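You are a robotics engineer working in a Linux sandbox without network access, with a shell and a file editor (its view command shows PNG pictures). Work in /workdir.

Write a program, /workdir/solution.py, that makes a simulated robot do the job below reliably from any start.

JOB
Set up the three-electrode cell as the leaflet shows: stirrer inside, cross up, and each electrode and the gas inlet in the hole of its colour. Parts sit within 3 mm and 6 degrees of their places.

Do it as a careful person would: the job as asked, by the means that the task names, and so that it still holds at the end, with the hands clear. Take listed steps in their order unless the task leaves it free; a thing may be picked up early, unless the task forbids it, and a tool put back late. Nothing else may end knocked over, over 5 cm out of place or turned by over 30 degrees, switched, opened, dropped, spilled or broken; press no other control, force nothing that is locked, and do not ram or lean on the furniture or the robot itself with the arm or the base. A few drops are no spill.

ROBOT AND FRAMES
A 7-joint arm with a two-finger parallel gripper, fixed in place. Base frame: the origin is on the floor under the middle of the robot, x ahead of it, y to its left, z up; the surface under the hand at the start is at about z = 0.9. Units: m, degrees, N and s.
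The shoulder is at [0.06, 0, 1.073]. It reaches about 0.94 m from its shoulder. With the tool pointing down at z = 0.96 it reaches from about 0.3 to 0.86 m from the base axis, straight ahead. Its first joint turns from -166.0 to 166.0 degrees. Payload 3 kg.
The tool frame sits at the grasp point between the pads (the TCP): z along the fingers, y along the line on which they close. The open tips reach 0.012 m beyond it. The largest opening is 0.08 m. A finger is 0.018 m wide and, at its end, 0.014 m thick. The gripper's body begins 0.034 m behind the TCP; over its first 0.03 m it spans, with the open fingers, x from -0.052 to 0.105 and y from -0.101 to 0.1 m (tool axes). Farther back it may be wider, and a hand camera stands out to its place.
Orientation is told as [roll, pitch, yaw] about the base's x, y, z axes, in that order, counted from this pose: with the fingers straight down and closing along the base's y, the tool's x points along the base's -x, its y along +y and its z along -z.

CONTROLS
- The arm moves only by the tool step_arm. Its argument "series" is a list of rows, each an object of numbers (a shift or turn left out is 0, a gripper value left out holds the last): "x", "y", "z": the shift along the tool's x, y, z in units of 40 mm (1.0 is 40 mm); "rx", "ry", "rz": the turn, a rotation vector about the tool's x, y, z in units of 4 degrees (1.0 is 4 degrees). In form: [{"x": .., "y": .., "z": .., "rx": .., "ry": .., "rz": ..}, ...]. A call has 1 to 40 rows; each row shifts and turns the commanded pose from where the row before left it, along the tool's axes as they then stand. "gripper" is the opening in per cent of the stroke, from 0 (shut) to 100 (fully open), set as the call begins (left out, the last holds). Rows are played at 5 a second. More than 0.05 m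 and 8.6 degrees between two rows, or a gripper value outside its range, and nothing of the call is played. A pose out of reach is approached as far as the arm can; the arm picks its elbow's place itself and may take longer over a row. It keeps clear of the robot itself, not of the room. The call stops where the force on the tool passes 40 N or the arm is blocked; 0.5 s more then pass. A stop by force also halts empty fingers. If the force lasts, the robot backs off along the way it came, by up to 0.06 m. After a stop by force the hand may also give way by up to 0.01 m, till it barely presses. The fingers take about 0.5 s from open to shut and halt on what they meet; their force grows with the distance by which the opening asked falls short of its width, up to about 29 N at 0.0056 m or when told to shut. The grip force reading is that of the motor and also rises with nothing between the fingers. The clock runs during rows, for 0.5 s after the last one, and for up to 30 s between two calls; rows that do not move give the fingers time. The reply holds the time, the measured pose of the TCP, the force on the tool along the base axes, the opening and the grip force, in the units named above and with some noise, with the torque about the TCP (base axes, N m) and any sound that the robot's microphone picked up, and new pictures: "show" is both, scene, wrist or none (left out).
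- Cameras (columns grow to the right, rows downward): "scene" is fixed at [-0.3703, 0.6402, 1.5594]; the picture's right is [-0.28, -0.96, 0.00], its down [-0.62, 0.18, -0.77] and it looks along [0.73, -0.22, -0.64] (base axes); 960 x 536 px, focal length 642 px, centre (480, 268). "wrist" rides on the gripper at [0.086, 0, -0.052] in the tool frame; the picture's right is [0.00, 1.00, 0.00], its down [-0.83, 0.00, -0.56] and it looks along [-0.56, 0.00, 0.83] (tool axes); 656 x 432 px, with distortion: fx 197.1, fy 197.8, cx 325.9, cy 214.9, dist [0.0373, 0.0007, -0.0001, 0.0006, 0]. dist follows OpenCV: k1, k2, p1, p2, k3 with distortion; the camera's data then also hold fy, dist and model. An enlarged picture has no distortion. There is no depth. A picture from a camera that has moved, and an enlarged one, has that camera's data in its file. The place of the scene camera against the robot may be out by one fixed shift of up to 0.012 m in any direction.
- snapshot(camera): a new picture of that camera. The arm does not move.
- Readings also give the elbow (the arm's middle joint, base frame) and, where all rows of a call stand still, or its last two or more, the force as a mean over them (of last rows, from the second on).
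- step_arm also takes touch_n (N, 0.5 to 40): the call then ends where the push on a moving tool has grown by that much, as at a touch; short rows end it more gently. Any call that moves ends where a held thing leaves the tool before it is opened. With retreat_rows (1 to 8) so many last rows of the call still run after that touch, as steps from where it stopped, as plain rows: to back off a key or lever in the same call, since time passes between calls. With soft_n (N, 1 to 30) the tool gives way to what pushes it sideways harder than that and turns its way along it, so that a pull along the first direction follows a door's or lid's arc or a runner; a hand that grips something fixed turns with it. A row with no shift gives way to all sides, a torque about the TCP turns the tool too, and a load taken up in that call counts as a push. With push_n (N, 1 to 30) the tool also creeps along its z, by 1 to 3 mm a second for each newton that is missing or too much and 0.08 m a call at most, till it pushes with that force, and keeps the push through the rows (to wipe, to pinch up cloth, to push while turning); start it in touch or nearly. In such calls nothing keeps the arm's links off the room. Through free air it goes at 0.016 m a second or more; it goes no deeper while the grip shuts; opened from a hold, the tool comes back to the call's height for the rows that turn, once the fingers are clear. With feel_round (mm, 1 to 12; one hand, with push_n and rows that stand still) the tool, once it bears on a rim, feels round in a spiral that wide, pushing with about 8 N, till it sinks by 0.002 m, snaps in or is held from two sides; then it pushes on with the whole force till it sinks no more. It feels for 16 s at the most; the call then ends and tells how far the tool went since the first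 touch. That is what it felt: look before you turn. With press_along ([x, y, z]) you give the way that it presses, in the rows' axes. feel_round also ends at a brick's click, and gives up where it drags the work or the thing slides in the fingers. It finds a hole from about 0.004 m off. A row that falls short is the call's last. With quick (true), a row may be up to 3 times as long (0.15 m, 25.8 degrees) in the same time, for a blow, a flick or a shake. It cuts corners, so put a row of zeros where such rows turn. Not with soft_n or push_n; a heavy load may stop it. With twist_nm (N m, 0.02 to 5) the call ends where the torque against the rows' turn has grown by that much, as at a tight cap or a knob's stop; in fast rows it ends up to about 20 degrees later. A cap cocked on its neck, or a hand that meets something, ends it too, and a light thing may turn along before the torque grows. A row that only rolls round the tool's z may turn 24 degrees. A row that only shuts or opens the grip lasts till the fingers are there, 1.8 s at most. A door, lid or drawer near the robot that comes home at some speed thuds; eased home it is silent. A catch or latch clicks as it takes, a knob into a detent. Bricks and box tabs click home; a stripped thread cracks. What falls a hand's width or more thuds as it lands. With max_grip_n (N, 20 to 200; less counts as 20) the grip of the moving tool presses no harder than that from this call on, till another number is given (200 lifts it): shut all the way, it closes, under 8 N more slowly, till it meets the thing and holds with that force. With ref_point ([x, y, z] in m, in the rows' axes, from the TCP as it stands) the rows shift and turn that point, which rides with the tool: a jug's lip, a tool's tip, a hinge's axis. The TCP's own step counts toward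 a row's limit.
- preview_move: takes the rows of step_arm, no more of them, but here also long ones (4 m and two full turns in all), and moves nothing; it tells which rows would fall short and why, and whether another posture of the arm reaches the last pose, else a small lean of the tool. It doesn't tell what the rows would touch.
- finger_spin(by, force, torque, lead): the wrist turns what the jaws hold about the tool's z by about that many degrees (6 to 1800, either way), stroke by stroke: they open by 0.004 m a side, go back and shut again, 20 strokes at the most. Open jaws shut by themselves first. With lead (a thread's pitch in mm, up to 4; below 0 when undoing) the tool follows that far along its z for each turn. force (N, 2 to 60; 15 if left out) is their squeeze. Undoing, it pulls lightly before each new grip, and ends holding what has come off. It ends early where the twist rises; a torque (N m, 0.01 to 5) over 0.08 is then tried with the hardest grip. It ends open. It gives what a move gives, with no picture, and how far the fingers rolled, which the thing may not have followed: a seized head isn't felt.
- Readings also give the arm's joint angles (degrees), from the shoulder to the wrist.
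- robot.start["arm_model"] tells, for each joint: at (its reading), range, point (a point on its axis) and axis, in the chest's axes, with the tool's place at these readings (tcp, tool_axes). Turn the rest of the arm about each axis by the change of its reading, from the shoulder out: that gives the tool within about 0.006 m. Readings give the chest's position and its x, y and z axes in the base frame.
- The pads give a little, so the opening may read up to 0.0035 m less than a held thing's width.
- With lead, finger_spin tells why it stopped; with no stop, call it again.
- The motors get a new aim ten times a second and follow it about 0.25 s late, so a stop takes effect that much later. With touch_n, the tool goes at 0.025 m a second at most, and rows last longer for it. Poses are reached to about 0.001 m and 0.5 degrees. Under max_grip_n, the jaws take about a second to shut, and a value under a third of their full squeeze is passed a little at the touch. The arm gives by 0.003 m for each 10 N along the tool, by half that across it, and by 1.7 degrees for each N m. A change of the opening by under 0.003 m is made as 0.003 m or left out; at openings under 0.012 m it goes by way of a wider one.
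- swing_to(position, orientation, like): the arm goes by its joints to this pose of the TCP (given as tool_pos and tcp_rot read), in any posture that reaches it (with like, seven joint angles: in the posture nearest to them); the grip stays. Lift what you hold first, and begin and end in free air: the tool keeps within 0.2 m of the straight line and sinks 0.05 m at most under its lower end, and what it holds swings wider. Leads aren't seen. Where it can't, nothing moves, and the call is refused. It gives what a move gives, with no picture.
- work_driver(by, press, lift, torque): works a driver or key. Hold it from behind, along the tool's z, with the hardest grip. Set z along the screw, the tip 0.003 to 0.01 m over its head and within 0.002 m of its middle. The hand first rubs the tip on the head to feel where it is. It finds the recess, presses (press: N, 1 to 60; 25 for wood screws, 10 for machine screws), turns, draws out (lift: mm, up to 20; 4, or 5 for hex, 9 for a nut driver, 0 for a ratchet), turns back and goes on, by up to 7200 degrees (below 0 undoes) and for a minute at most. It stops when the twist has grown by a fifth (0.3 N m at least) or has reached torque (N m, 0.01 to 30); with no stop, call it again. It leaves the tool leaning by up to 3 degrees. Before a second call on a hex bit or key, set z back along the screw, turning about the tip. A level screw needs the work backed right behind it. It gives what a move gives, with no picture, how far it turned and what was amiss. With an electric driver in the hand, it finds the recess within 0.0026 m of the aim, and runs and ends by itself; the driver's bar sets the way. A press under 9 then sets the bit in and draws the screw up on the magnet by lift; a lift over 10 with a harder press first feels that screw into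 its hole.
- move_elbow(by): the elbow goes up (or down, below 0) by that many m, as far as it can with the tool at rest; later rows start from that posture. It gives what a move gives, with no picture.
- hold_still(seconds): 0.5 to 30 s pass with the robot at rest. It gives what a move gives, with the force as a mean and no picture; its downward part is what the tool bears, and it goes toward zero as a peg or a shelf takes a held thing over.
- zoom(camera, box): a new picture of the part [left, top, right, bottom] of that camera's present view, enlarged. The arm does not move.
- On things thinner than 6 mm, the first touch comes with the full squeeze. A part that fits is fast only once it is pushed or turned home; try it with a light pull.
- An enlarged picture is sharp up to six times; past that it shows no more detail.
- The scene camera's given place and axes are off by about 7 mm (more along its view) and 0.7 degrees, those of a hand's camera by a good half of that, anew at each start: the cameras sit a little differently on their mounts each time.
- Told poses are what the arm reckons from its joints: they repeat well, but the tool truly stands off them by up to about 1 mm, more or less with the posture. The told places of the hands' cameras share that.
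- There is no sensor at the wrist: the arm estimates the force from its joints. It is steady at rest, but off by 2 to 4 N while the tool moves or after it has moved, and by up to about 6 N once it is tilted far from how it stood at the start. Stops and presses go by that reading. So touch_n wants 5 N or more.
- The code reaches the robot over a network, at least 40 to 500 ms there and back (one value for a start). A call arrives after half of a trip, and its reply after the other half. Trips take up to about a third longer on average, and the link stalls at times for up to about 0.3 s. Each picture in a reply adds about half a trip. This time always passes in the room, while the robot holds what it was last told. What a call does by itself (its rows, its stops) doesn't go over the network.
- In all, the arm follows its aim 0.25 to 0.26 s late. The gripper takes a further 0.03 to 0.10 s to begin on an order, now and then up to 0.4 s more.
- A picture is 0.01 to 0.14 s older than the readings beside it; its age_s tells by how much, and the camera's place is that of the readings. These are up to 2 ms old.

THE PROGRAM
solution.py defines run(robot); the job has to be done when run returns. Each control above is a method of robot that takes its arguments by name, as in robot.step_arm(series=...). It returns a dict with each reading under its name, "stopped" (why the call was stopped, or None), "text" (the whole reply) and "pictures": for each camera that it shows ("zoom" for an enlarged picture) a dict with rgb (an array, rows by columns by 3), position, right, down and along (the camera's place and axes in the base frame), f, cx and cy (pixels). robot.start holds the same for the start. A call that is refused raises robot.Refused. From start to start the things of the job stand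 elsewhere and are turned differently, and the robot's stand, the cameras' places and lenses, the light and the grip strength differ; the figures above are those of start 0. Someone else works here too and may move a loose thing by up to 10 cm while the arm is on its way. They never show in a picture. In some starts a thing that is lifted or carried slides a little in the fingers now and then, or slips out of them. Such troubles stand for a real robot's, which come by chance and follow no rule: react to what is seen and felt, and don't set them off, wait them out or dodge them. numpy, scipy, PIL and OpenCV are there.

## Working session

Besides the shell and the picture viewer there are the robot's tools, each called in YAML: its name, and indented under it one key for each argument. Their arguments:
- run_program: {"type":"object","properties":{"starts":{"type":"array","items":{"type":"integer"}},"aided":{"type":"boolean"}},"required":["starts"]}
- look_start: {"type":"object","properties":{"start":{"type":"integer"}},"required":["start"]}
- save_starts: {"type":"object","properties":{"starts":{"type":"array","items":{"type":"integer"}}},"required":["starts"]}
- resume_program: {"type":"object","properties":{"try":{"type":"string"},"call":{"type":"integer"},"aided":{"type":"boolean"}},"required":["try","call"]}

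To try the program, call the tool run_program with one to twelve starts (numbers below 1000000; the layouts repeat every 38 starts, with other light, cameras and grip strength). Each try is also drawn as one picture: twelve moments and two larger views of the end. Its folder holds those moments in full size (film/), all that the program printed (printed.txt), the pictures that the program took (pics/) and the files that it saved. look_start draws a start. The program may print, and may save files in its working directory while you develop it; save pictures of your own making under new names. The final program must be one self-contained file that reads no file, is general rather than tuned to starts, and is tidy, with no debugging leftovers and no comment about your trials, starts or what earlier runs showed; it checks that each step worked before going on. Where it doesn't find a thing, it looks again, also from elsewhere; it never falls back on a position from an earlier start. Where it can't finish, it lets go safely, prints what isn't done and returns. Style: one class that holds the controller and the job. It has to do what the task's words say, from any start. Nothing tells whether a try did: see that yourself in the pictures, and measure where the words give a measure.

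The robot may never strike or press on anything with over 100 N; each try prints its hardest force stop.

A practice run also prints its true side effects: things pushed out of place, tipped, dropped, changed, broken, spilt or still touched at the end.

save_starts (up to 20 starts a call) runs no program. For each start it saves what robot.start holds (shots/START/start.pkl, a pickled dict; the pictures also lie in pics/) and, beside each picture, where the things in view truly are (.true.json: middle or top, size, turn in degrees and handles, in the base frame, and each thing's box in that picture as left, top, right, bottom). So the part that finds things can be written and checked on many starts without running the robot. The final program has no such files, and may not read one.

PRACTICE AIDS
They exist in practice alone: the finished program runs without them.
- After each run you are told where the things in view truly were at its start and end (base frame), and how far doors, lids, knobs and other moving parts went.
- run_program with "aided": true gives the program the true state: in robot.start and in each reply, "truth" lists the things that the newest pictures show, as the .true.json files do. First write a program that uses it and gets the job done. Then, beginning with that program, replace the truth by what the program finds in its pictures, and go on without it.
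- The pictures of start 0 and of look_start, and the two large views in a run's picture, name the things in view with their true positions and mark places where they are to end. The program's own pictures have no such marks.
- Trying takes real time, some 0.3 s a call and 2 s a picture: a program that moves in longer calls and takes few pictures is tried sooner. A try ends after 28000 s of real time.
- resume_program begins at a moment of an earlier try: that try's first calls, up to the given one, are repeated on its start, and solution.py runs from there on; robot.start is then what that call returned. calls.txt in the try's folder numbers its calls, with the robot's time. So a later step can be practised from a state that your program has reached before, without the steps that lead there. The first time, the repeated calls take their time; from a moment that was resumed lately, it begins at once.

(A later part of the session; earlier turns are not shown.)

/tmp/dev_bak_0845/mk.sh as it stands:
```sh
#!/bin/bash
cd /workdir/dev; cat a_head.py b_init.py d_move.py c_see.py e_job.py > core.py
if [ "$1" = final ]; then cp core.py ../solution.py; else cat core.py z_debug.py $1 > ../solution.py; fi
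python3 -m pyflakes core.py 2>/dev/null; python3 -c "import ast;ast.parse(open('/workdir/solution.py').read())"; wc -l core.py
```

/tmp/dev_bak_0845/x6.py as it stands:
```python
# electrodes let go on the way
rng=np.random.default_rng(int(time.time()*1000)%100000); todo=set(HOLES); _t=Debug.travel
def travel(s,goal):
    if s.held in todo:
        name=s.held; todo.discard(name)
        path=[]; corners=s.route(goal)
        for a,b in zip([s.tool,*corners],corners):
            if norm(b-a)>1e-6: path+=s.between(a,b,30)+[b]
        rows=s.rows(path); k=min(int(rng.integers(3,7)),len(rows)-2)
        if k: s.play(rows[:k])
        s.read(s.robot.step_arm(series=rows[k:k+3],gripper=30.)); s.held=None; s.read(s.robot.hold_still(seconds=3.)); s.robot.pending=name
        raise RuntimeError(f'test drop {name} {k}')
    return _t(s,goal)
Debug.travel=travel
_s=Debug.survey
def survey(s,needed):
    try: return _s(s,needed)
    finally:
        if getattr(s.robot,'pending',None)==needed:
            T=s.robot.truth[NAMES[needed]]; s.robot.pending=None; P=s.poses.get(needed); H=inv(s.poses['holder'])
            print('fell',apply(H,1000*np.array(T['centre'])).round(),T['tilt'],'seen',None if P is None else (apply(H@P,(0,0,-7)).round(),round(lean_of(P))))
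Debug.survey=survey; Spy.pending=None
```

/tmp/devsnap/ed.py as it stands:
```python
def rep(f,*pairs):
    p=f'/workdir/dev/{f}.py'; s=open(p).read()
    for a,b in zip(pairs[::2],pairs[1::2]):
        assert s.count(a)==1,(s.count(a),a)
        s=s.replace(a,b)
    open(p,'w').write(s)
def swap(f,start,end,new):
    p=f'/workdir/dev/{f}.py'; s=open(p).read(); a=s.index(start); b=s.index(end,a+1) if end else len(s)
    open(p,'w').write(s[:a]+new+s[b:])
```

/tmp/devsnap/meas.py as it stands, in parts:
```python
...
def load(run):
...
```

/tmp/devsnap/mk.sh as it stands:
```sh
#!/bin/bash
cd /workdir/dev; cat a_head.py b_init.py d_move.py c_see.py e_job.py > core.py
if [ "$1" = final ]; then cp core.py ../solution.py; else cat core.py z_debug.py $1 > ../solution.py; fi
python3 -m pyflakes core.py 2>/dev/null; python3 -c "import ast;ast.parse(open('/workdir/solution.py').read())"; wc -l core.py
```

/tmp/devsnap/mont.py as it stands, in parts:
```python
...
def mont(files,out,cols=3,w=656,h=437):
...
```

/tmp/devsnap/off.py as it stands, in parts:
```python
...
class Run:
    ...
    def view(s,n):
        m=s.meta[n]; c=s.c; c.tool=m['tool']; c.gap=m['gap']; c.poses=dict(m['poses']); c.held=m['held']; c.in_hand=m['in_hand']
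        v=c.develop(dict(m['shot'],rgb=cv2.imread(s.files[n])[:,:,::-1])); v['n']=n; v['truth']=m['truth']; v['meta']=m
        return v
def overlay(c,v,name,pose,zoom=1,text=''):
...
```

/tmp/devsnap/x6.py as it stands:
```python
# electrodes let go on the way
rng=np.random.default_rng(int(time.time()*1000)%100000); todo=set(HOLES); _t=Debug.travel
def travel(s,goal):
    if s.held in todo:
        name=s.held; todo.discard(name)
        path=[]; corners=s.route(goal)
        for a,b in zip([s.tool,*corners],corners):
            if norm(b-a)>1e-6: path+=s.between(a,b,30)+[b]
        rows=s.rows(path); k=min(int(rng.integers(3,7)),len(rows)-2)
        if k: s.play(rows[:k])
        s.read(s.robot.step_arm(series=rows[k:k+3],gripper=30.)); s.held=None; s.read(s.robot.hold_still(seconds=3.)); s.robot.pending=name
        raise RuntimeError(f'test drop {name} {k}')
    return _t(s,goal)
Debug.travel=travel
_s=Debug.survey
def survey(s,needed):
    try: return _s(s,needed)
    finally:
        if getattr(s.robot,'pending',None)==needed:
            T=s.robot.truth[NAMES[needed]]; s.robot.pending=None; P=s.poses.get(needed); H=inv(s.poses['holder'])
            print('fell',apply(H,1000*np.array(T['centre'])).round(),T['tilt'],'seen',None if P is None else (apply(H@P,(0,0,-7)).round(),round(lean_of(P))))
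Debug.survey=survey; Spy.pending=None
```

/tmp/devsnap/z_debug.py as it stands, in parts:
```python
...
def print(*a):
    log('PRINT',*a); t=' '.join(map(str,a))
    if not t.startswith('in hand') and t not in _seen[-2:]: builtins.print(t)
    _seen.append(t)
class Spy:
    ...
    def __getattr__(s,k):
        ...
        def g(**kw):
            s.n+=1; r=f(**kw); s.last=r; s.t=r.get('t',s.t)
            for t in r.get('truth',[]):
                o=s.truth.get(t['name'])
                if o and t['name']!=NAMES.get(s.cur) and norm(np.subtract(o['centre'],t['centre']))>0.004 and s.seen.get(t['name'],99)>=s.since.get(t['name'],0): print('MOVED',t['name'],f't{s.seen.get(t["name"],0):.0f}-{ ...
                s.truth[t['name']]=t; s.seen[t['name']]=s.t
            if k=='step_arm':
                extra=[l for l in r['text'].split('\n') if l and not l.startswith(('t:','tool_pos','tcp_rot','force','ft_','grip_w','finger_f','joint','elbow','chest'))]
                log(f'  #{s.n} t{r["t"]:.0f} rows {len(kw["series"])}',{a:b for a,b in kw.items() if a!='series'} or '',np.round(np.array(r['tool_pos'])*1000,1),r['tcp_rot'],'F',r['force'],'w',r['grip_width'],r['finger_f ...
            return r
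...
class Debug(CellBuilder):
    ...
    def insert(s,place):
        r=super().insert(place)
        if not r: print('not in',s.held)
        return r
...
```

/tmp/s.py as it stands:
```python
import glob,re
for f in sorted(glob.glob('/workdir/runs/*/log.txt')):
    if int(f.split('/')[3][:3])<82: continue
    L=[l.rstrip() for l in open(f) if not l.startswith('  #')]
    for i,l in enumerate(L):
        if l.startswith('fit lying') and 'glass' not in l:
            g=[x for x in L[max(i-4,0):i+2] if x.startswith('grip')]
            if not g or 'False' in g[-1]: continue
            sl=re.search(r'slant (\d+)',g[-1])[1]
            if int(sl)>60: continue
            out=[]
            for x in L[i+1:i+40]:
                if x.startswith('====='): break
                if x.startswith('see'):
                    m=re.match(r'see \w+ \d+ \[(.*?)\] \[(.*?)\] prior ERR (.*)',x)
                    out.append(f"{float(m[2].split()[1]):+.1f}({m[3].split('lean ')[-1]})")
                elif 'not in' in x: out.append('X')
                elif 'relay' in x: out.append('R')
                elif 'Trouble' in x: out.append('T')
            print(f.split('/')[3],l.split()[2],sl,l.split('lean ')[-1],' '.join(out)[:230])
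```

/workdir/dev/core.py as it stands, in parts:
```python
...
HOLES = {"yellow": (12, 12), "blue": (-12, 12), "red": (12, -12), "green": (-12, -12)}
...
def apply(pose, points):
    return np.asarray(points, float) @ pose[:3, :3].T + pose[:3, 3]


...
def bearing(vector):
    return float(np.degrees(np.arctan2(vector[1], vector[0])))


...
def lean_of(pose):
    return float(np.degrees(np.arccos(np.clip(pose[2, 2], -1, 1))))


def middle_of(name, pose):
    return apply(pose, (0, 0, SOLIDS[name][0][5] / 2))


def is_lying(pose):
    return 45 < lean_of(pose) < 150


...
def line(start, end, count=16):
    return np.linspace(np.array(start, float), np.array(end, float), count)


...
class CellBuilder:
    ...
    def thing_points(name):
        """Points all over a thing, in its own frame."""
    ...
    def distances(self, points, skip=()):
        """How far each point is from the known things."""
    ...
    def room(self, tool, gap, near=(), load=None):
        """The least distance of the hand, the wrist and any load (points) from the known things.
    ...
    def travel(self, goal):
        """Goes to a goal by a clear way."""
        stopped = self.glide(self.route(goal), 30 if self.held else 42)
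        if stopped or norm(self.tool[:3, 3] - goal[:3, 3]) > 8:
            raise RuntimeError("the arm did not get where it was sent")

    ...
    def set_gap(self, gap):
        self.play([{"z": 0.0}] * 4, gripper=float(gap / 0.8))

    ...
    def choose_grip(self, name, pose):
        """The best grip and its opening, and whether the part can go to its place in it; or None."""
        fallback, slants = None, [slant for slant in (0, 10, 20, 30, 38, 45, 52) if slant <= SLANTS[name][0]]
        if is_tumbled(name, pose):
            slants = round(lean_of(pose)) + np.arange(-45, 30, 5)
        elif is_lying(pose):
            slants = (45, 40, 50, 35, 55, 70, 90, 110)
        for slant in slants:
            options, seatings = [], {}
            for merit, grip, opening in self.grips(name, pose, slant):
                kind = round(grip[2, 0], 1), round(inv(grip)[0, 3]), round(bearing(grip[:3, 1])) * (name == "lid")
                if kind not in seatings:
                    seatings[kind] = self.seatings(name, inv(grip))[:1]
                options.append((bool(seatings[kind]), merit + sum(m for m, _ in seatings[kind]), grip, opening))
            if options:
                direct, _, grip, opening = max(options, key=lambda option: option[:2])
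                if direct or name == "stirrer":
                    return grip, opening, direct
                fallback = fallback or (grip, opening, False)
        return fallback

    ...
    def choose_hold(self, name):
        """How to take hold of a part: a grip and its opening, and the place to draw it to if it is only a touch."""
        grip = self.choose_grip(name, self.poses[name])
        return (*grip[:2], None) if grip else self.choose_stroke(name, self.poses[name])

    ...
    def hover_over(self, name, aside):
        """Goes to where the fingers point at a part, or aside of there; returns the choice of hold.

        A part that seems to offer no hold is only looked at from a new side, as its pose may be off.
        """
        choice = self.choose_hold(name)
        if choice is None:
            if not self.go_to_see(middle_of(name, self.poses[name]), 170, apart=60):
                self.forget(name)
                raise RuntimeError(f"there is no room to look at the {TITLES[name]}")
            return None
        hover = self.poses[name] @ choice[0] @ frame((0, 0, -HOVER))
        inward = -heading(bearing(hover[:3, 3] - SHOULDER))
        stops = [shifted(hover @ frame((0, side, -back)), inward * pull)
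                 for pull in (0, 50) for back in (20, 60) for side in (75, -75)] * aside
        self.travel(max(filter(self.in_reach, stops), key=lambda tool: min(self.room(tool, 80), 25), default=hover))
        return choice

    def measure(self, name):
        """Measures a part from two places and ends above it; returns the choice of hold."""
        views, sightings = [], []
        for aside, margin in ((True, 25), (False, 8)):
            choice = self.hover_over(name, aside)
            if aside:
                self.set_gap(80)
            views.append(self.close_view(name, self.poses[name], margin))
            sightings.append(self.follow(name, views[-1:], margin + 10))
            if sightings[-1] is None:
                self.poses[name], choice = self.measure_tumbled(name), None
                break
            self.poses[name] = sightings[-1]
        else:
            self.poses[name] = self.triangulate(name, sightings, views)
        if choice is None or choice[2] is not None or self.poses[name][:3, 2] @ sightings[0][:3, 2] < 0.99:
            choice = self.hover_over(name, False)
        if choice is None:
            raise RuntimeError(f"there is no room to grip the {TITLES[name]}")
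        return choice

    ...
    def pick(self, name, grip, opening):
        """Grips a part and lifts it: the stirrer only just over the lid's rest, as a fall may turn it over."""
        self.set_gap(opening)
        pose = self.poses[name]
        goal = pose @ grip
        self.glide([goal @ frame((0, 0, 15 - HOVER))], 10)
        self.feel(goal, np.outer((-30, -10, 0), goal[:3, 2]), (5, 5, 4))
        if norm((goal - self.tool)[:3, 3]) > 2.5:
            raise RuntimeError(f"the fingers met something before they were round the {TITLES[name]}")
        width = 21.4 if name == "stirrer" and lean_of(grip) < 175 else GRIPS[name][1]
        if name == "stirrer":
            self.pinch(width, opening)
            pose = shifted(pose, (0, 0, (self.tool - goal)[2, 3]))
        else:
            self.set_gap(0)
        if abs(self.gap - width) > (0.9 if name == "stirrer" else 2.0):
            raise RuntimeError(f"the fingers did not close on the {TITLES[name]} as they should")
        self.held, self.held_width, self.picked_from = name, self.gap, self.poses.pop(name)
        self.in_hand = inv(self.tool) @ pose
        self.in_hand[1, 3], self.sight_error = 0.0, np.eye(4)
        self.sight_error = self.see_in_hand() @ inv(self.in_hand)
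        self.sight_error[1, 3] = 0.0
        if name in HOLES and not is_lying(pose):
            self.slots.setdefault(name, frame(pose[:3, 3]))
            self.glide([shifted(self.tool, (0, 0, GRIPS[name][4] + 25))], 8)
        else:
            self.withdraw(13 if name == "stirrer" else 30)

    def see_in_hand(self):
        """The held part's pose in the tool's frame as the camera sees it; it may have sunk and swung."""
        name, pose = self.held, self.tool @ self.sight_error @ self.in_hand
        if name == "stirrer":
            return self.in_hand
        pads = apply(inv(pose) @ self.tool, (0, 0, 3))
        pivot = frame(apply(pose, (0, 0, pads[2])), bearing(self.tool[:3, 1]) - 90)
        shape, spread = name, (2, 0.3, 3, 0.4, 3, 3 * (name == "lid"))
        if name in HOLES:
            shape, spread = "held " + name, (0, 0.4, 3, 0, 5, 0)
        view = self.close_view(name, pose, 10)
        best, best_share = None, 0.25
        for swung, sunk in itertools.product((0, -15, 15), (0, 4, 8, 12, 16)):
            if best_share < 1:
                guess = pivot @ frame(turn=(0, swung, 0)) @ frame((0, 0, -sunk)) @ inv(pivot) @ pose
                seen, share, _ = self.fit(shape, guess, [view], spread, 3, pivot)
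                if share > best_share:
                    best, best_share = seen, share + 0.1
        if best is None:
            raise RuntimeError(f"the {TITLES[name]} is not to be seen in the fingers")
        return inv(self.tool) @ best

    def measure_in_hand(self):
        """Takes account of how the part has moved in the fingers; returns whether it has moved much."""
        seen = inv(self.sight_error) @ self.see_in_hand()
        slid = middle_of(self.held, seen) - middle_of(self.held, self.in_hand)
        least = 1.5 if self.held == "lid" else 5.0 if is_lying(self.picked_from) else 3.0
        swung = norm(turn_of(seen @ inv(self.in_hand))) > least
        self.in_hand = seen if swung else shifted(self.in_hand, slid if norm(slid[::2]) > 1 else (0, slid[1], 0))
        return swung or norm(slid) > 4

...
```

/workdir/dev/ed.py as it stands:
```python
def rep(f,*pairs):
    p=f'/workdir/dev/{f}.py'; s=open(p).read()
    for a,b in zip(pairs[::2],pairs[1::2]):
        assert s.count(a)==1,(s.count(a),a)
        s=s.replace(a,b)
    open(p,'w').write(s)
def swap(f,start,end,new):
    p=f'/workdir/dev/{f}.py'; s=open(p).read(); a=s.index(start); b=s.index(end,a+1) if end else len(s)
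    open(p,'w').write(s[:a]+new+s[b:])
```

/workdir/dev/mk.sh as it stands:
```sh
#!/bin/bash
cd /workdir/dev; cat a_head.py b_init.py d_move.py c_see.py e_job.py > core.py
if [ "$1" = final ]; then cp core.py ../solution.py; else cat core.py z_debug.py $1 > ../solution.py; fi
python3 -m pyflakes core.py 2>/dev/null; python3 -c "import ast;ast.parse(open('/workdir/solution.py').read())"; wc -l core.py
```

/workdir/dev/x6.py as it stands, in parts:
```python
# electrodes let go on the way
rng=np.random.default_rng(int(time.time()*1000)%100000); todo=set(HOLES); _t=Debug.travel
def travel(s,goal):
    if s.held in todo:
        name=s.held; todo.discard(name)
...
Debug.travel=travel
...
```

```bash
cd /workdir/dev; cat > /tmp/e.py <<'EOF'
import sys; sys.path.insert(0,'/workdir/dev')
from ed import *
rep('e_job',
'''        self.sight_error = self.see_in_hand() @ inv(self.in_hand)
        self.sight_error[1, 3] = 0.0
''','''        if not self.holds_fallen_electrode():
            self.sight_error = self.see_in_hand() @ inv(self.in_hand)
            self.sight_error[1, 3] = 0.0
''',
'''    def see_in_hand(self):
''','''    def holds_fallen_electrode(self):
        """Whether an electrode was picked up lying; the camera then sees its shaft too, but its swing only roughly."""
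        return self.held in HOLES and is_lying(self.picked_from)

    def see_in_hand(self):
''',
'''            shape, spread = "held " + name, (0, 0.4, 3, 0, 5, 0)
''','''            shape, spread = ("lying " if self.holds_fallen_electrode() else "held ") + name, (0, 0.4, 3, 0, 5, 0)
''',
'''5.0 if is_lying(self.picked_from) else 3.0''','''8.5 if self.holds_fallen_electrode() else 3.0''',
'''        """The best grip and its opening, and whether the part can go to its place in it; or None."""
''','''        """The best grip and its opening, and whether the part can go to its place in it; or None.

        A part that lies under something offers no grip, as lifting it would hook that thing.
        """
        if is_lying(pose) and self.distances(apply(pose, self.thing_points(name)) + (0, 0, 30), (name,)).min() == 0:
            return None
''',
'''        self.travel(max(filter(self.in_reach, stops), key=lambda tool: min(self.room(tool, 80), 25), default=hover))
        return choice
''','''        self.travel(max(filter(self.in_reach, stops), default=hover,
                        key=lambda tool: min(self.room(tool, 80), 25) - 15 * self.is_hidden(name, tool)))
        return choice

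    def is_hidden(self, name, tool):
        """Whether something stands between the camera and a part that lies."""
        sight = line((tool @ self.mount)[:3, 3], middle_of(name, self.poses[name]), 60)
        return is_lying(self.poses[name]) and self.distances(sight, (name, "glass")).min() == 0
''',
'''            if aside:
                self.set_gap(80)
''','''            if aside:
                self.set_gap(80)
            elif choice and self.is_hidden(name, self.tool):
                return choice
''')
EOF
python3 /tmp/e.py; sed -i "s/r\['tcp_rot'\],'F'/r['tcp_rot'],'J',np.int32(r['joint angles']),'F'/" z_debug.py; python3 -c "
import pickle; s=pickle.load(open('/workdir/shots/0/start.pkl','rb')); print(list(s))"
cat > t8.py <<'EOF'
from off import *
done=['glass','stirrer','lid','yellow','blue']
R=Run('082_start1061'); c=R.c; c.done=done
m=R.meta[977]; c.poses=dict(m['poses']); c.tool=m['tool']; c.poses['green']=P=m['tool']@m['in_hand']
t=time.process_time(); r=c.choose_hold('green'); print(r and (r[1], r[2] is not None and ((r[2]-P)[:3,3].round(), round(180-lean_of(P@r[0])))),bearing(P[:3,2]),time.process_time()-t)
R=Run('082_start1063'); c=R.c; c.done=done
for n in (453,455):
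    m=R.meta[n]; c.poses=dict(m['poses']); c.tool=m['tool']; print(n,c.is_hidden('green',c.tool))
P=c.poses['green']; r=c.choose_hold('green'); print(r and (r[1], r[2] is not None and ((r[2]-P)[:3,3].round(), round(180-lean_of(P@r[0])))),bearing(P[:3,2]))
# how often would the new tests fire on looks that worked
for s in range(1060,1068):
    R=Run(f'082_start{s}'); c=R.c; out=[]
    for nm,ns,p,mt,sh in R.fits:
        if nm.startswith('lying') and len(ns)==2:
            m=R.meta[ns[1]]; c.poses=dict(m['poses']); c.tool=m['tool']; name=nm.split()[-1]; c.poses[name]=p
            out.append('H'*int(c.is_hidden(name,c.tool))+'U'*int(c.distances(apply(p,c.thing_points(name))+(0,0,30),(name,)).min()==0) or '.')
    print(s,' '.join(out))
EOF
python3 t8.py
```

```text
['stopped', 'text', 't', 'tool_pos', 'tcp_rot', 'force', 'ft_torque', 'grip_width', 'finger_force', 'joint angles', 'elbow', 'chest position', 'chest axes', 'pictures', 'arm_model']
(80, (array([ 21., -93.,   0.]), 0)) -89.46274997989211 1.769394544
453 False
455 True
(80, (array([-53.,  27.,   0.]), 0)) 164.86700087243776
1060 . . . . . . . .
1061 . . . . . . . . . U . . U U U U U U U U U
1062 .
1063 . . . . . . .
1064 . . . . . . . . .
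1065 . . . . . . . U U U U U U . . .
1066 . . . . . .
1067 . . . . . . . .
```

```bash
cd /workdir/dev; cat x6.py > x17.py; cat >> x17.py <<'EOF'
_i=Debug.install; _p=Debug.persist
Debug.install=lambda s,name: s.done.append(name) if name=='stirrer' else _i(s,name)
def persist(s,step,finished,tries=6):
    t=time.process_time()
    return _p(s,step,lambda: finished() or time.process_time()-t>150,min(tries,6))
Debug.persist=persist
EOF
./mk.sh x17.py
```

```text
1602 core.py
```

run_program:
  starts: [1068,1069,1070,1071,1072,1073]
  aided: true

```text
start 1068: the program ran to its end; ended at 864 s after 448 calls; force stops 0; side effects: none; picture: runs/083_start1068/film.png
truly, at the start (base frame, m): cell stand middle [0.256, 0.539, 0.957], turned 19.0 degrees; glass cell middle [0.298, 0.701, 0.93], turned 3.0 degrees; stirrer disc middle [0.21, 0.672, 0.907], turned -133.0 degrees; cell lid middle [0.043, 0.825, 0.909], turned 45.0 degrees; reference electrode middle [0.487, 0.449, 0.953], turned -25.0 degrees; working electrode middle [0.523, 0.433, 0.953], turned -25.0 degrees; gas inlet middle [0.56, 0.416, 0.954], turned -25.0 degrees; counter electrode middle [0.596, 0.399, 0.953], turned -25.0 degrees; electrode holder middle [0.542, 0.424, 0.93], turned -25.0 degrees
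truly, at the end (base frame, m): cell stand middle [0.166, 0.536, 0.957], turned 23.0 degrees; glass cell middle [0.169, 0.53, 0.96], turned -163.0 degrees; stirrer disc middle [0.21, 0.672, 0.907], turned -133.0 degrees; cell lid middle [0.164, 0.544, 0.992], turned 24.0 degrees; reference electrode middle [0.154, 0.537, 0.995], turned -139.0 degrees; working electrode middle [0.163, 0.515, 0.995], turned -111.0 degrees; gas inlet middle [0.176, 0.547, 0.996], turned 41.0 degrees; counter electrode middle [0.185, 0.525, 0.995], turned 131.0 degrees; lid rest middle [0.172, 0.766, 0.903], turned -45.0 degrees
MOVED cell stand t18-20 cur None [-90.  -3.   0.] 4.0 0
Trouble: the views of the stand do not agree.
not in lid
Trouble: test drop yellow 5.
fell [ -97. -118.    5.] 90 seen (array([ -97., -119.,    6.]), 90)
relay yellow
not in yellow
Trouble: test drop blue 5.
fell [-125.  -22.    5.] 90 seen (array([-125.,  -22.,    6.]), 90)
Trouble: test drop red 6.
fell [-22. -74.   5.] 90 seen (array([-20., -74.,   6.]), 90)
draw red [-85.9  40.5] -0.0 slant 0
Trouble: test drop green 4.
fell [-163.  -32.    5.] 90 seen (array([-163.,  -33.,    6.]), 90)
relay green
not in green
The cell is set up.
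cpu 105 t 864 calls 448

start 1069: the program ran to its end; ended at 939 s after 554 calls; force stops 0; side effects: none; picture: runs/083_start1069/film.png
truly, at the start (base frame, m): cell stand middle [0.434, 0.49, 0.957], turned -74.0 degrees; glass cell middle [0.33, 0.586, 0.93], turned -145.0 degrees; stirrer disc middle [0.399, 0.646, 0.907], turned 121.0 degrees; cell lid middle [0.466, 0.697, 0.909], turned -116.0 degrees; reference electrode middle [0.625, 0.523, 0.953], turned -46.0 degrees; working electrode middle [0.652, 0.495, 0.953], turned -46.0 degrees; gas inlet middle [0.68, 0.466, 0.954], turned -46.0 degrees; counter electrode middle [0.708, 0.437, 0.953], turned -46.0 degrees; electrode holder middle [0.666, 0.48, 0.93], turned -46.0 degrees
truly, at the end (base frame, m): cell stand middle [0.508, 0.435, 0.957], turned -73.0 degrees; glass cell middle [0.502, 0.433, 0.96], turned -62.0 degrees; stirrer disc middle [0.399, 0.646, 0.907], turned 121.0 degrees; cell lid middle [0.516, 0.437, 0.992], turned -73.0 degrees; reference electrode middle [0.573, 0.484, 0.939], turned -41.0 degrees; working electrode middle [0.487, 0.441, 0.995], turned -111.0 degrees; gas inlet middle [0.517, 0.425, 0.996], turned 117.0 degrees; counter electrode middle [0.494, 0.418, 0.995], turned 78.0 degrees; electrode holder middle [0.666, 0.48, 0.93], turned -46.0 degrees
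MOVED cell stand t15-16 cur None [ 57. -43.   0.] 0.0 0
MOVED cell stand t16-16 cur None [ 17. -12.   0.] 1.0 0
Trouble: the views of the stand do not agree.
Trouble: test drop yellow 3.
fell [ 15. -49.   8.] 95 seen (array([ 16., -46.,   6.]), 90)
draw yellow [-47.  -82.5] 0.0 slant 0
draw yellow [ 20.6 -92.7] -0.0 slant 0
draw yellow [  3.3 -94.9] 0.0 slant 0
relay yellow
not in yellow
Trouble: test drop blue 5.
fell [-68. -66.  39.] 0 seen (array([-84., -46.,   6.]), 90)
Trouble: the reference electrode is not where it was.
Trouble: the reference electrode was not found.
Trouble: test drop red 5.
fell [ 45. -85.   6.] 90 seen (array([ 46., -84.,   6.]), 90)
relay red
Trouble: test drop green 5.
fell [ 30. -81.   6.] 90 seen (array([ 31., -80.,   6.]), 90)
draw green [-38.7 -86.8] 0.0 slant 0
relay green
Not in place: reference electrode.
cpu 149 t 938 calls 554

start 1070: the program ran to its end; ended at 689 s after 381 calls; force stops 0; side effects: none; picture: runs/083_start1070/film.png
truly, at the start (base frame, m): cell stand middle [0.292, 0.529, 0.957], turned 172.0 degrees; glass cell middle [0.133, 0.733, 0.93], turned -14.0 degrees; stirrer disc middle [-0.014, 0.718, 0.907], turned 162.0 degrees; cell lid middle [0.147, 0.44, 0.909], turned 92.0 degrees; reference electrode middle [0.45, 0.483, 0.953], turned 16.0 degrees; working electrode middle [0.488, 0.494, 0.953], turned 16.0 degrees; gas inlet middle [0.527, 0.505, 0.954], turned 16.0 degrees; counter electrode middle [0.565, 0.517, 0.953], turned 16.0 degrees; lid rest middle [0.03, 0.613, 0.903], turned 0.0 degrees
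truly, at the end (base frame, m): cell stand middle [0.292, 0.529, 0.957], turned 172.0 degrees; glass cell middle [0.292, 0.537, 0.96], turned -172.0 degrees; stirrer disc middle [-0.014, 0.718, 0.907], turned 162.0 degrees; cell lid middle [0.29, 0.522, 0.992], turned 173.0 degrees; reference electrode middle [0.303, 0.523, 0.995], turned 151.0 degrees; working electrode middle [0.306, 0.547, 0.995], turned 6.0 degrees; gas inlet middle [0.278, 0.526, 0.996], turned 17.0 degrees; counter electrode middle [0.281, 0.55, 0.995], turned 141.0 degrees; electrode cell leaflet middle [0.399, 0.754, 1.033], turned 2.0 degrees; electrode holder middle [0.507, 0.499, 0.93], turned 17.0 degrees
Trouble: test drop yellow 6.
fell [-39.  84.   5.] 90 seen (array([-39.,  84.,   6.]), 90)
draw yellow [-10.1  33.5] 0.0 slant 0
relay yellow
Trouble: test drop blue 4.
fell [-61.   0.  52.] 0 seen (array([-61.,   0.,  53.]), 0)
Trouble: test drop red 5.
fell [ 20. -47.   5.] 90 seen (array([ 59., -49.,   6.]), 90)
draw red [95.   0.7] -0.0 slant 15
relay red
Trouble: test drop green 3.
fell [-20.  -0.  52.] 0 seen (array([-21.,  -0.,  53.]), 0)
The cell is set up.
cpu 94 t 688 calls 381

start 1071: the program ran to its end; ended at 763 s after 420 calls; force stops 0; side effects: none; picture: runs/083_start1071/film.png
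truly, at the start (base frame, m): cell stand middle [0.415, 0.518, 0.957], turned -103.0 degrees; glass cell middle [0.295, 0.365, 0.93], turned 133.0 degrees; stirrer disc middle [0.239, 0.516, 0.907], turned 167.0 degrees; cell lid middle [0.206, 0.769, 0.909], turned -18.0 degrees; reference electrode middle [0.581, 0.322, 0.953], turned -60.0 degrees; working electrode middle [0.601, 0.287, 0.953], turned -60.0 degrees; gas inlet middle [0.621, 0.252, 0.954], turned -60.0 degrees; counter electrode middle [0.641, 0.218, 0.953], turned -60.0 degrees; lid rest middle [0.278, 0.66, 0.903], turned -45.0 degrees
truly, at the end (base frame, m): cell stand middle [0.415, 0.518, 0.957], turned -103.0 degrees; glass cell middle [0.408, 0.52, 0.96], turned -165.0 degrees; stirrer disc middle [0.239, 0.516, 0.907], turned 167.0 degrees; cell lid middle [0.423, 0.517, 0.992], turned -104.0 degrees; reference electrode middle [0.423, 0.529, 0.995], turned -60.0 degrees; working electrode middle [0.4, 0.535, 0.995], turned 35.0 degrees; gas inlet middle [0.417, 0.506, 0.996], turned -105.0 degrees; counter electrode middle [0.563, 0.252, 0.906], turned -144.0 degrees; electrode cell leaflet middle [0.607, 0.607, 1.033], turned -45.0 degrees; lid rest middle [0.278, 0.66, 0.903], turned -45.0 degrees
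Trouble: test drop yellow 3.
fell [21. -0. 54.] 0 seen (array([20., -0., 53.]), 0)
Trouble: test drop blue 3.
fell [-58.  -0.  53.] 0 seen (array([-60.,  -0.,  53.]), 0)
Trouble: test drop red 5.
fell [33. -6. 99.] 0 seen (array([46., 10., 53.]), 0)
Trouble: the counter electrode is not where it was.
Trouble: the counter electrode was not found.
MOVED counter electrode t583-585 cur green [-62.  11. -93.] -82.0 90
Trouble: test drop green 6.
fell [ 129. -130.    6.] 90 seen (array([ 128., -129.,    6.]), 90)
relay green
Trouble: the working electrode slipped out of the fingers.
Not in place: counter electrode.
cpu 113 t 762 calls 420

start 1072: the program ran to its end; ended at 1038 s after 507 calls; force stops 0; side effects: none; picture: runs/083_start1072/film.png
truly, at the start (base frame, m): cell stand middle [0.218, 0.52, 0.957], turned 38.0 degrees; glass cell middle [0.356, 0.587, 0.93], turned -45.0 degrees; stirrer disc middle [0.111, 0.561, 0.907], turned 101.0 degrees; cell lid middle [-0.02, 0.607, 0.909], turned -116.0 degrees; reference electrode middle [0.325, 0.384, 0.953], turned -5.0 degrees; working electrode middle [0.365, 0.38, 0.953], turned -5.0 degrees; gas inlet middle [0.404, 0.376, 0.954], turned -5.0 degrees; counter electrode middle [0.444, 0.372, 0.953], turned -5.0 degrees; electrode holder middle [0.385, 0.378, 0.93], turned -5.0 degrees
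truly, at the end (base frame, m): cell stand middle [0.218, 0.52, 0.957], turned 38.0 degrees; glass cell middle [0.223, 0.515, 0.96], turned 48.0 degrees; stirrer disc middle [0.111, 0.561, 0.907], turned 101.0 degrees; cell lid middle [0.214, 0.527, 0.992], turned 39.0 degrees; reference electrode middle [0.206, 0.517, 0.995], turned 4.0 degrees; working electrode middle [0.221, 0.499, 0.995], turned -174.0 degrees; gas inlet middle [0.225, 0.532, 0.996], turned -55.0 degrees; counter electrode middle [0.24, 0.514, 0.995], turned 55.0 degrees; electrode holder middle [0.385, 0.378, 0.93], turned -5.0 degrees; lid rest middle [0.136, 0.73, 0.903], turned -45.0 degrees; electrode cell leaflet middle [0.548, 0.636, 1.033], turned -42.0 degrees
Trouble: test drop yellow 5.
fell [-25.  12.  65.] 90 seen (array([-24.,  14.,  66.]), 90)
draw yellow [63.5 70.6] -0.0 slant 0
relay yellow
Trouble: test drop blue 3.
fell [-61.  -1.  52.] 0 seen (array([-61.,  -0.,  53.]), 0)
Trouble: test drop red 6.
fell [-11.  64.   7.] 94 seen (array([-10.,  65.,   6.]), 90)
relay red
not in red
relay red
Trouble: test drop green 4.
fell [-83.  52.   5.] 90 seen (array([-83.,  53.,   6.]), 90)
draw green [58.8 74.6] -0.0 slant 0
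relay green
The cell is set up.
cpu 143 t 1038 calls 507

start 1073: the program ran to its end; ended at 877 s after 503 calls; force stops 0; side effects: none; picture: runs/083_start1073/film.png
truly, at the start (base frame, m): cell stand middle [0.372, 0.598, 0.957], turned 43.0 degrees; glass cell middle [0.231, 0.56, 0.93], turned -45.0 degrees; stirrer disc middle [0.209, 0.864, 0.913], turned -100.0 degrees; cell lid middle [0.082, 0.678, 0.909], turned 117.0 degrees; reference electrode middle [0.451, 0.483, 0.953], turned -42.0 degrees; working electrode middle [0.481, 0.457, 0.953], turned -42.0 degrees; gas inlet middle [0.51, 0.43, 0.954], turned -42.0 degrees; counter electrode middle [0.54, 0.403, 0.953], turned -42.0 degrees; electrode holder middle [0.495, 0.443, 0.93], turned -42.0 degrees
truly, at the end (base frame, m): cell stand middle [0.372, 0.598, 0.957], turned 43.0 degrees; glass cell middle [0.377, 0.593, 0.96], turned -141.0 degrees; stirrer disc middle [0.209, 0.864, 0.913], turned -100.0 degrees; cell lid middle [0.367, 0.604, 0.992], turned 43.0 degrees; reference electrode middle [0.36, 0.594, 0.995], turned 115.0 degrees; working electrode middle [0.376, 0.576, 0.995], turned 36.0 degrees; gas inlet middle [0.381, 0.485, 0.906], turned -68.0 degrees; counter electrode middle [0.393, 0.593, 0.995], turned -50.0 degrees; electrode holder middle [0.495, 0.443, 0.93], turned -42.0 degrees; electrode cell leaflet middle [0.589, 0.695, 1.033], turned -33.0 degrees
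Trouble: test drop yellow 5.
fell [-101.   33.    6.] 90 seen (array([-101.,   34.,    6.]), 90)
Trouble: the gas inlet is not where it was.
Trouble: test drop blue 4.
fell [-97. -16.   6.] 90 seen (array([-97., -15.,   6.]), 90)
draw blue [-66.7 -67.6] 0.0 slant 15
Trouble: test drop red 3.
fell [207. -24.   6.] 90 seen (array([207., -24.,   6.]), 90)
relay red
Trouble: test drop green 5.
fell [-145.    3.   36.] 86 seen (array([-146.,    4.,   36.]), 90)
draw green [94.7 -8. ] -0.0 slant 30
draw green [-60.6 -73.2] 0.0 slant 55
draw green [-67.1 -67.2] 0.0 slant 0
MOVED gas inlet t755-763 cur green [-40. -28.   0.] 20.0 85
MOVED gas inlet t763-769 cur green [-25. -23.   0.] 3.0 85
not in green
Not in place: gas inlet.
cpu 175 t 877 calls 503
```

```bash
cd /workdir/dev; sed -i 's/<82: continue/<83: continue/' /tmp/s.py; python3 /tmp/s.py | grep -v stirrer; for s in 1068 1069 1070 1071 1072 1073; do grep -o "J \[[^]]*\]" ../runs/083_start$s/log.txt | tr -d 'J[]' | awk -v s=$s '{if($1>m)m=$1; if($3>a)a=$3; if($3<b)b=$3; if($1<n)n=$1} END{print s,"j1",n,m,"j3",b,a}'; done; for p in "1069 blue" "1071 red" "1073 yellow"; do set -- $p; echo "## $p"; grep -v "^  #" ../runs/083_start$1/log.txt | grep -v "spot stand" | grep -A22 "test drop $2" | grep "$2\|PRINT" | cut -c1-130; done
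```

```text
083_start1068 yellow 50 90.4/90 -1.6(0.3/0) X -1.4(0.2/1) X -0.9(0.3/1)
083_start1068 blue 45 89.9/90 -1.3(0.0/1)
083_start1068 red 45 90.0/90 +11.3(0.2/12) +0.9(0.4/1)
083_start1068 green 50 92.1/90 -2.9(0.2/1) X -5.5(0.3/2) X -5.7(0.3/1)
083_start1069 yellow 45 89.6/90 +8.4(0.3/5) X +8.4(0.2/5) X +8.6(0.2/5) +1.0(0.4/3)
083_start1069 red 45 89.2/90 +9.6(0.2/8) +0.9(0.3/2)
083_start1070 yellow 45 89.1/90 +3.4(0.1/1)
083_start1070 red 45 89.4/90 -2.0(0.1/1)
083_start1071 green 45 90.0/90 -1.5(0.1/1)
083_start1072 yellow 50 89.0/90 +2.8(0.2/1)
083_start1072 red 50 90.2/90 -8.6(0.3/1) -0.4(0.2/8) X -0.0(0.3/9) X -4.6(0.3/9) X -4.6(0.2/9) X -4.9(0.2/9) X -5.1(0.4/8) X +9.1(0.1/9) +0.0(0.2/0) X +0.0(0.2/0) X R +0.5(0.3/2)
083_start1072 green 45 90.8/90 -2.7(0.3/1)
083_start1073 blue 55 90.5/90 -5.9(0.2/0)
083_start1073 red 45 89.8/90 -1.6(0.1/0)
083_start1073 green 45 88.6/92 -1.8(0.3/2) X -2.5(0.4/3) X -2.9(0.2/2) X -2.1(0.3/2) X -2.8(0.2/2) X -3.7(0.2/2)
1068 j1 -64 68 j3 -1 147
1069 j1 -126 48 j3 -3 156
1070 j1  127 j3 -41 14
1071 j1  83 j3 -27 26
1072 j1 -60 96 j3 -7 116
1073 j1  154 j3 -104 33
## 1069 blue
PRINT Trouble: test drop blue 5.
===== blue
spot blue [275, 277] 192 ERR None
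spot blue [279, 280] 140 ERR None
spot blue [286, 287] 131 ERR 4.6 32.9 -39.8 lean 90.0/0
PRINT fell [-68. -66.  39.] 0 seen (array([-84., -46.,   6.]), 90)
spot blue [290] 1 ERR None
PRINT Trouble: the reference electrode is not where it was.
===== blue
spot blue [295, 297] 224 ERR None
spot blue [299, 300] 182 ERR 49.1 2.2 -39.8 lean 90.0/0
spot blue [305] 11 ERR None
PRINT Trouble: the reference electrode is not where it was.
===== blue
spot blue [310, 312] 223 ERR None
spot blue [314, 315] 160 ERR None
spot blue [321, 322] 131 ERR None
## 1071 red
PRINT Trouble: test drop red 5.
===== red
spot red [208, 209, 211] 441 ERR None
spot red [213, 214] 231 ERR None
spot red [218, 219, 220, 221] 414 ERR 19.3 -3.1 -45.6 lean 0.0/0
PRINT fell [33. -6. 99.] 0 seen (array([46., 10., 53.]), 0)
spot red [224] 2 ERR None
PRINT Trouble: the counter electrode is not where it was.
===== red
spot red [228, 229, 231] 429 ERR None
spot red [233, 234] 231 ERR None
spot red [238, 239, 240, 241] 380 ERR 62.3 -11.7 -99.6 lean 90.0/0
spot red [244] 1 ERR None
PRINT Trouble: the counter electrode is not where it was.
===== red
spot red [248, 249, 251] 419 ERR None
spot red [253, 254] 231 ERR None
spot red [258, 259, 260, 261] 380 ERR None
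spot red [264] 64 ERR None
PRINT Trouble: the counter electrode was not found.
## 1073 yellow
PRINT Trouble: test drop yellow 5.
===== yellow
spot yellow [105, 107] 307 ERR 7.8 0.9 -38.6 lean 90.0/90
PRINT fell [-101.   33.    6.] 90 seen (array([-101.,   34.,    6.]), 90)
spot yellow [110] 11 ERR 6.3 0.0 -38.6 lean 90.0/90
grip yellow r 683 roll 19 slant 90 80 False room 4.6
spot yellow [112] 11 ERR None
PRINT Trouble: the gas inlet is not where it was.
===== yellow
spot yellow [117, 119] 307 ERR None
spot yellow [121, 122] 171 ERR None
spot yellow [127, 128, 129] 287 ERR 31.4 -31.9 21.4 lean 90.0/90
spot yellow [132] 1 ERR None
PRINT Trouble: the gas inlet is not where it was.
===== yellow
spot yellow [137, 139] 309 ERR None
```

```bash
cd /workdir/dev; cat > t8.py <<'EOF'
from off import *
ims=[]
R=Run('083_start1069'); c=R.c
for n in (277,287,290,305): ims.append(overlay(c,R.view(n),'lying green',None,text='1069'))
print([ (n,R.meta[n]['truth']['reference electrode']) for n in (277,305)])
R=Run('083_start1071'); c=R.c
for n in (208,218,224,244): ims.append(overlay(c,R.view(n),'lying green',None,text='1071'))
print([ (n,R.meta[n]['truth']['counter electrode']) for n in (208,224)])
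R=Run('083_start1073'); c=R.c
for n in (107,110,112): v=R.view(n); ims.append(overlay(c,v,'lying yellow',c.poses.get('yellow'),text='1073'))
print(c.is_hidden('yellow',c.tool))
mont(ims,'/tmp/m.png',4,420,300)
EOF
python3 t8.py; grep -n "J \[" ../runs/083_start1069/log.txt | awk -F'J \\[' '{split($2,a," "); if (a[3]+0>60) print}' | cut -c1-130 | sed -n '1p;2p;$p'; grep -c . ../runs/083_start1069/log.txt;  grep "J \[" ../runs/083_start1069/log.txt | awk 'NR%12==0' | sed 's/{.*}//' | cut -c1-110
```

```text
[(277, {'name': 'reference electrode', 'centre': [0.573, 0.484, 0.939], 'size': [0.012, 0.012, 0.078], 'yaw': -41.0, 'tilt': 0, 'foot_top_z': [0.9, 0.978]}), (305, {'name': 'reference electrode', 'centre': [0.573, 0.484, 0.939], 'size': [0.012, 0.012, 0.078], 'yaw': -41.0, 'tilt': 0, 'foot_top_z': [0.9, 0.978]})]
[(208, {'name': 'counter electrode', 'centre': [0.623, 0.239, 0.999], 'size': [0.012, 0.012, 0.078], 'yaw': -63.0, 'tilt': 0, 'foot_top_z': [0.96, 1.038]}), (224, {'name': 'counter electrode', 'centre': [0.623, 0.239, 0.999], 'size': [0.012, 0.012, 0.078], 'yaw': -63.0, 'tilt': 0, 'foot_top_z': [0.96, 1.038]})]
False
63:  #55 t101 rows 17  [ 502.2  431.9 1074.1] [-0.2, -0.4, 161.3] J [-16  29  71 101 -29  71 -98] F [0.3, -0.3, -0.4] w 0.0572 42.
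67:  #58 t104 rows 8  [ 501.   432.5 1010.5] [-0.2, -0.5, 162.3] J [-14  33  68 105 -34  64 -96] F [0.6, 0.3, -0.5] w 0.0572 42.4 
614:  #553 t938 rows 5  [ 465.2  394.3 1270. ] [0.4, 2.8, 44.7] J [-25  24  88  81 -23  99  15] F [-0.5, 1.0, 0.7] w 0.02 0.0  err
616
  #19 t31 rows 4  [ 401.3  445.9 1255.4] [0.1, 11.9, -127.4] J [  36   -7   14  103    2   72 -181] F [0.6, -0
  #42 t82 rows 10  [ 257.1  599.9 1040.7] [0.3, 0.1, 80.0] J [ 23  25  55 101 -22  65   6] F [0.6, -0.5, 0.6] 
  #59 t105 rows 4  [ 502.1  432.4 1002.5] [-0.2, -0.5, 162.3] J [-13  34  67 106 -34  64 -95] F [0.8, 0.0, -0.
  #77 t130 rows 3  [441.1 699.2 991.1] [0.0, -10.1, 18.4] J [ 44  53  34  57 -37  70  57] F [0.1, 0.2, 0.4] w 
  #93 t152 rows 8  [ 502.1  432.  1023. ] [-0.5, -10.1, 62.6] J [ -7  16  54 115 -15  45  -8] F [1.0, -0.6, -1
  #113 t176 rows 3  [ 679.8  465.2 1031.4] [-0.2, -0.3, 110.0] J [ 16  56  45  47 -36  85 -61] F [0.0, -0.8, -
  #133 t208 rows 2  [654.7 376.4 993.1] [-0.4, 0.2, 27.9] J [  2  38  40  84 -26  67  18] F [0.2, -0.2, 0.1] w
  #150 t258 rows 16  [652.3 369.2 992.9] [0.0, 0.0, 48.0] J [  8  34  30  86 -18  64  -5] F [-0.4, -0.3, -0.4]
  #167 t310 rows 4  [ 627.6  271.9 1010.4] [0.2, 0.4, 0.2] J [-11  22  41 104 -16  60  35] F [0.7, -0.4, -0.1]
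  #185 t363 rows 10  [ 546.8  279.9 1000.9] [0.0, -20.3, 79.1] J [-16   3  43 130  23  36 -69] F [0.9, 0.9, 0.
  #200 t388 rows 4  [250.3 595.3 928.1] [0.0, -20.0, 60.1] J [-47 -35 120 121  51  28 -21] F [0.2, 0.7, -0.1] 
  #218 t417 rows 3  [229.2 558.2 956. ] [-0.4, 44.5, -120.2] J [ -75  -15  142  122 -129   -1  -38] F [-0.2, -
  #231 t444 rows 4  [ 511.1  414.7 1089.4] [0.6, -45.0, 61.4] J [-62   4 109 131  50  10 -64] F [0.8, 0.7, 0.2
  #246 t460 rows 8  [ 511.4  413.8 1057.6] [0.6, -53.5, 61.5] J [-37  29  90 132  59 -12 -86] F [0.7, 0.0, -1.
  #265 t487 rows 6  [624.7 525.8 985.5] [0.2, -0.1, 99.9] J [-116  -54  141   55   31   78  -68] F [-0.4, 0.7,
  #292 t529 rows 7  [ 457.5  646.8 1038. ] [0.3, 45.0, -176.1] J [ -82  -37  138   90  -24   39 -100] F [-0.7,
  #329 t576 rows 4  [ 554.   474.  1027.6] [-0.2, 0.1, -136.5] J [-104  -32  139   88   22   68 -192] F [0.2, 
  #368 t622 rows 4  [592.2 480.6 996.9] [0.0, 0.1, 176.7] J [-107  -41  136   79   29   69 -149] F [-0.7, 0.7,
  #387 t649 rows 10  [ 704.8  434.5 1047.6] [-0.2, -1.2, 40.0] J [-123  -60  122   44   47   90  -19] F [0.0, 
  #406 t676 rows 4  [629.7 366.  915.8] [-0.1, -20.1, 67.5] J [-105  -38  131  106   61   43  -75] F [0.3, 0.8
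  #423 t710 rows 35  [281.5 502.  980.8] [0.0, 44.9, -121.0] J [ -41  -26   95  144  -55  -26 -111] F [0.8, 0.
  #438 t738 rows 3  [ 484.5  413.4 1087.6] [0.4, -55.0, 21.7] J [-99   4 141 131 -94  18 104] F [0.2, 0.2, -0.
  #457 t766 rows 3  [ 654.4  496.3 1046.4] [0.2, 0.0, 49.7] J [ 14  71  83  41 -72  99   6] F [-0.7, -0.1, -0.
  #476 t799 rows 4  [ 618.   263.8 1011.5] [0.2, 0.2, -0.3] J [-39  69  94 102 -68  89  63] F [-1.2, -0.1, 0.7
  #494 t848 rows 8  [ 500.6  313.5 1000.7] [0.0, -20.0, 54.0] J [-51  82 101 132 -86  75  28] F [0.1, 1.7, -0.
  #509 t872 rows 3  [ 646.6  501.7 1031.8] [0.4, 70.1, 130.7] J [  40   70   45   38 -107  112  -71] F [-1.1, 
  #527 t902 rows 4  [ 653.2  495.2 1048.2] [0.1, -0.2, 50.5] J [ 16  60  57  44 -46  90   2] F [0.0, 1.2, -0.4
  #542 t926 rows 15  [ 486.2  443.8 1018.2] [0.2, 0.1, 111.3] J [-18  48  82 104 -49  75 -34] F [-0.9, 0.3, 5.
```

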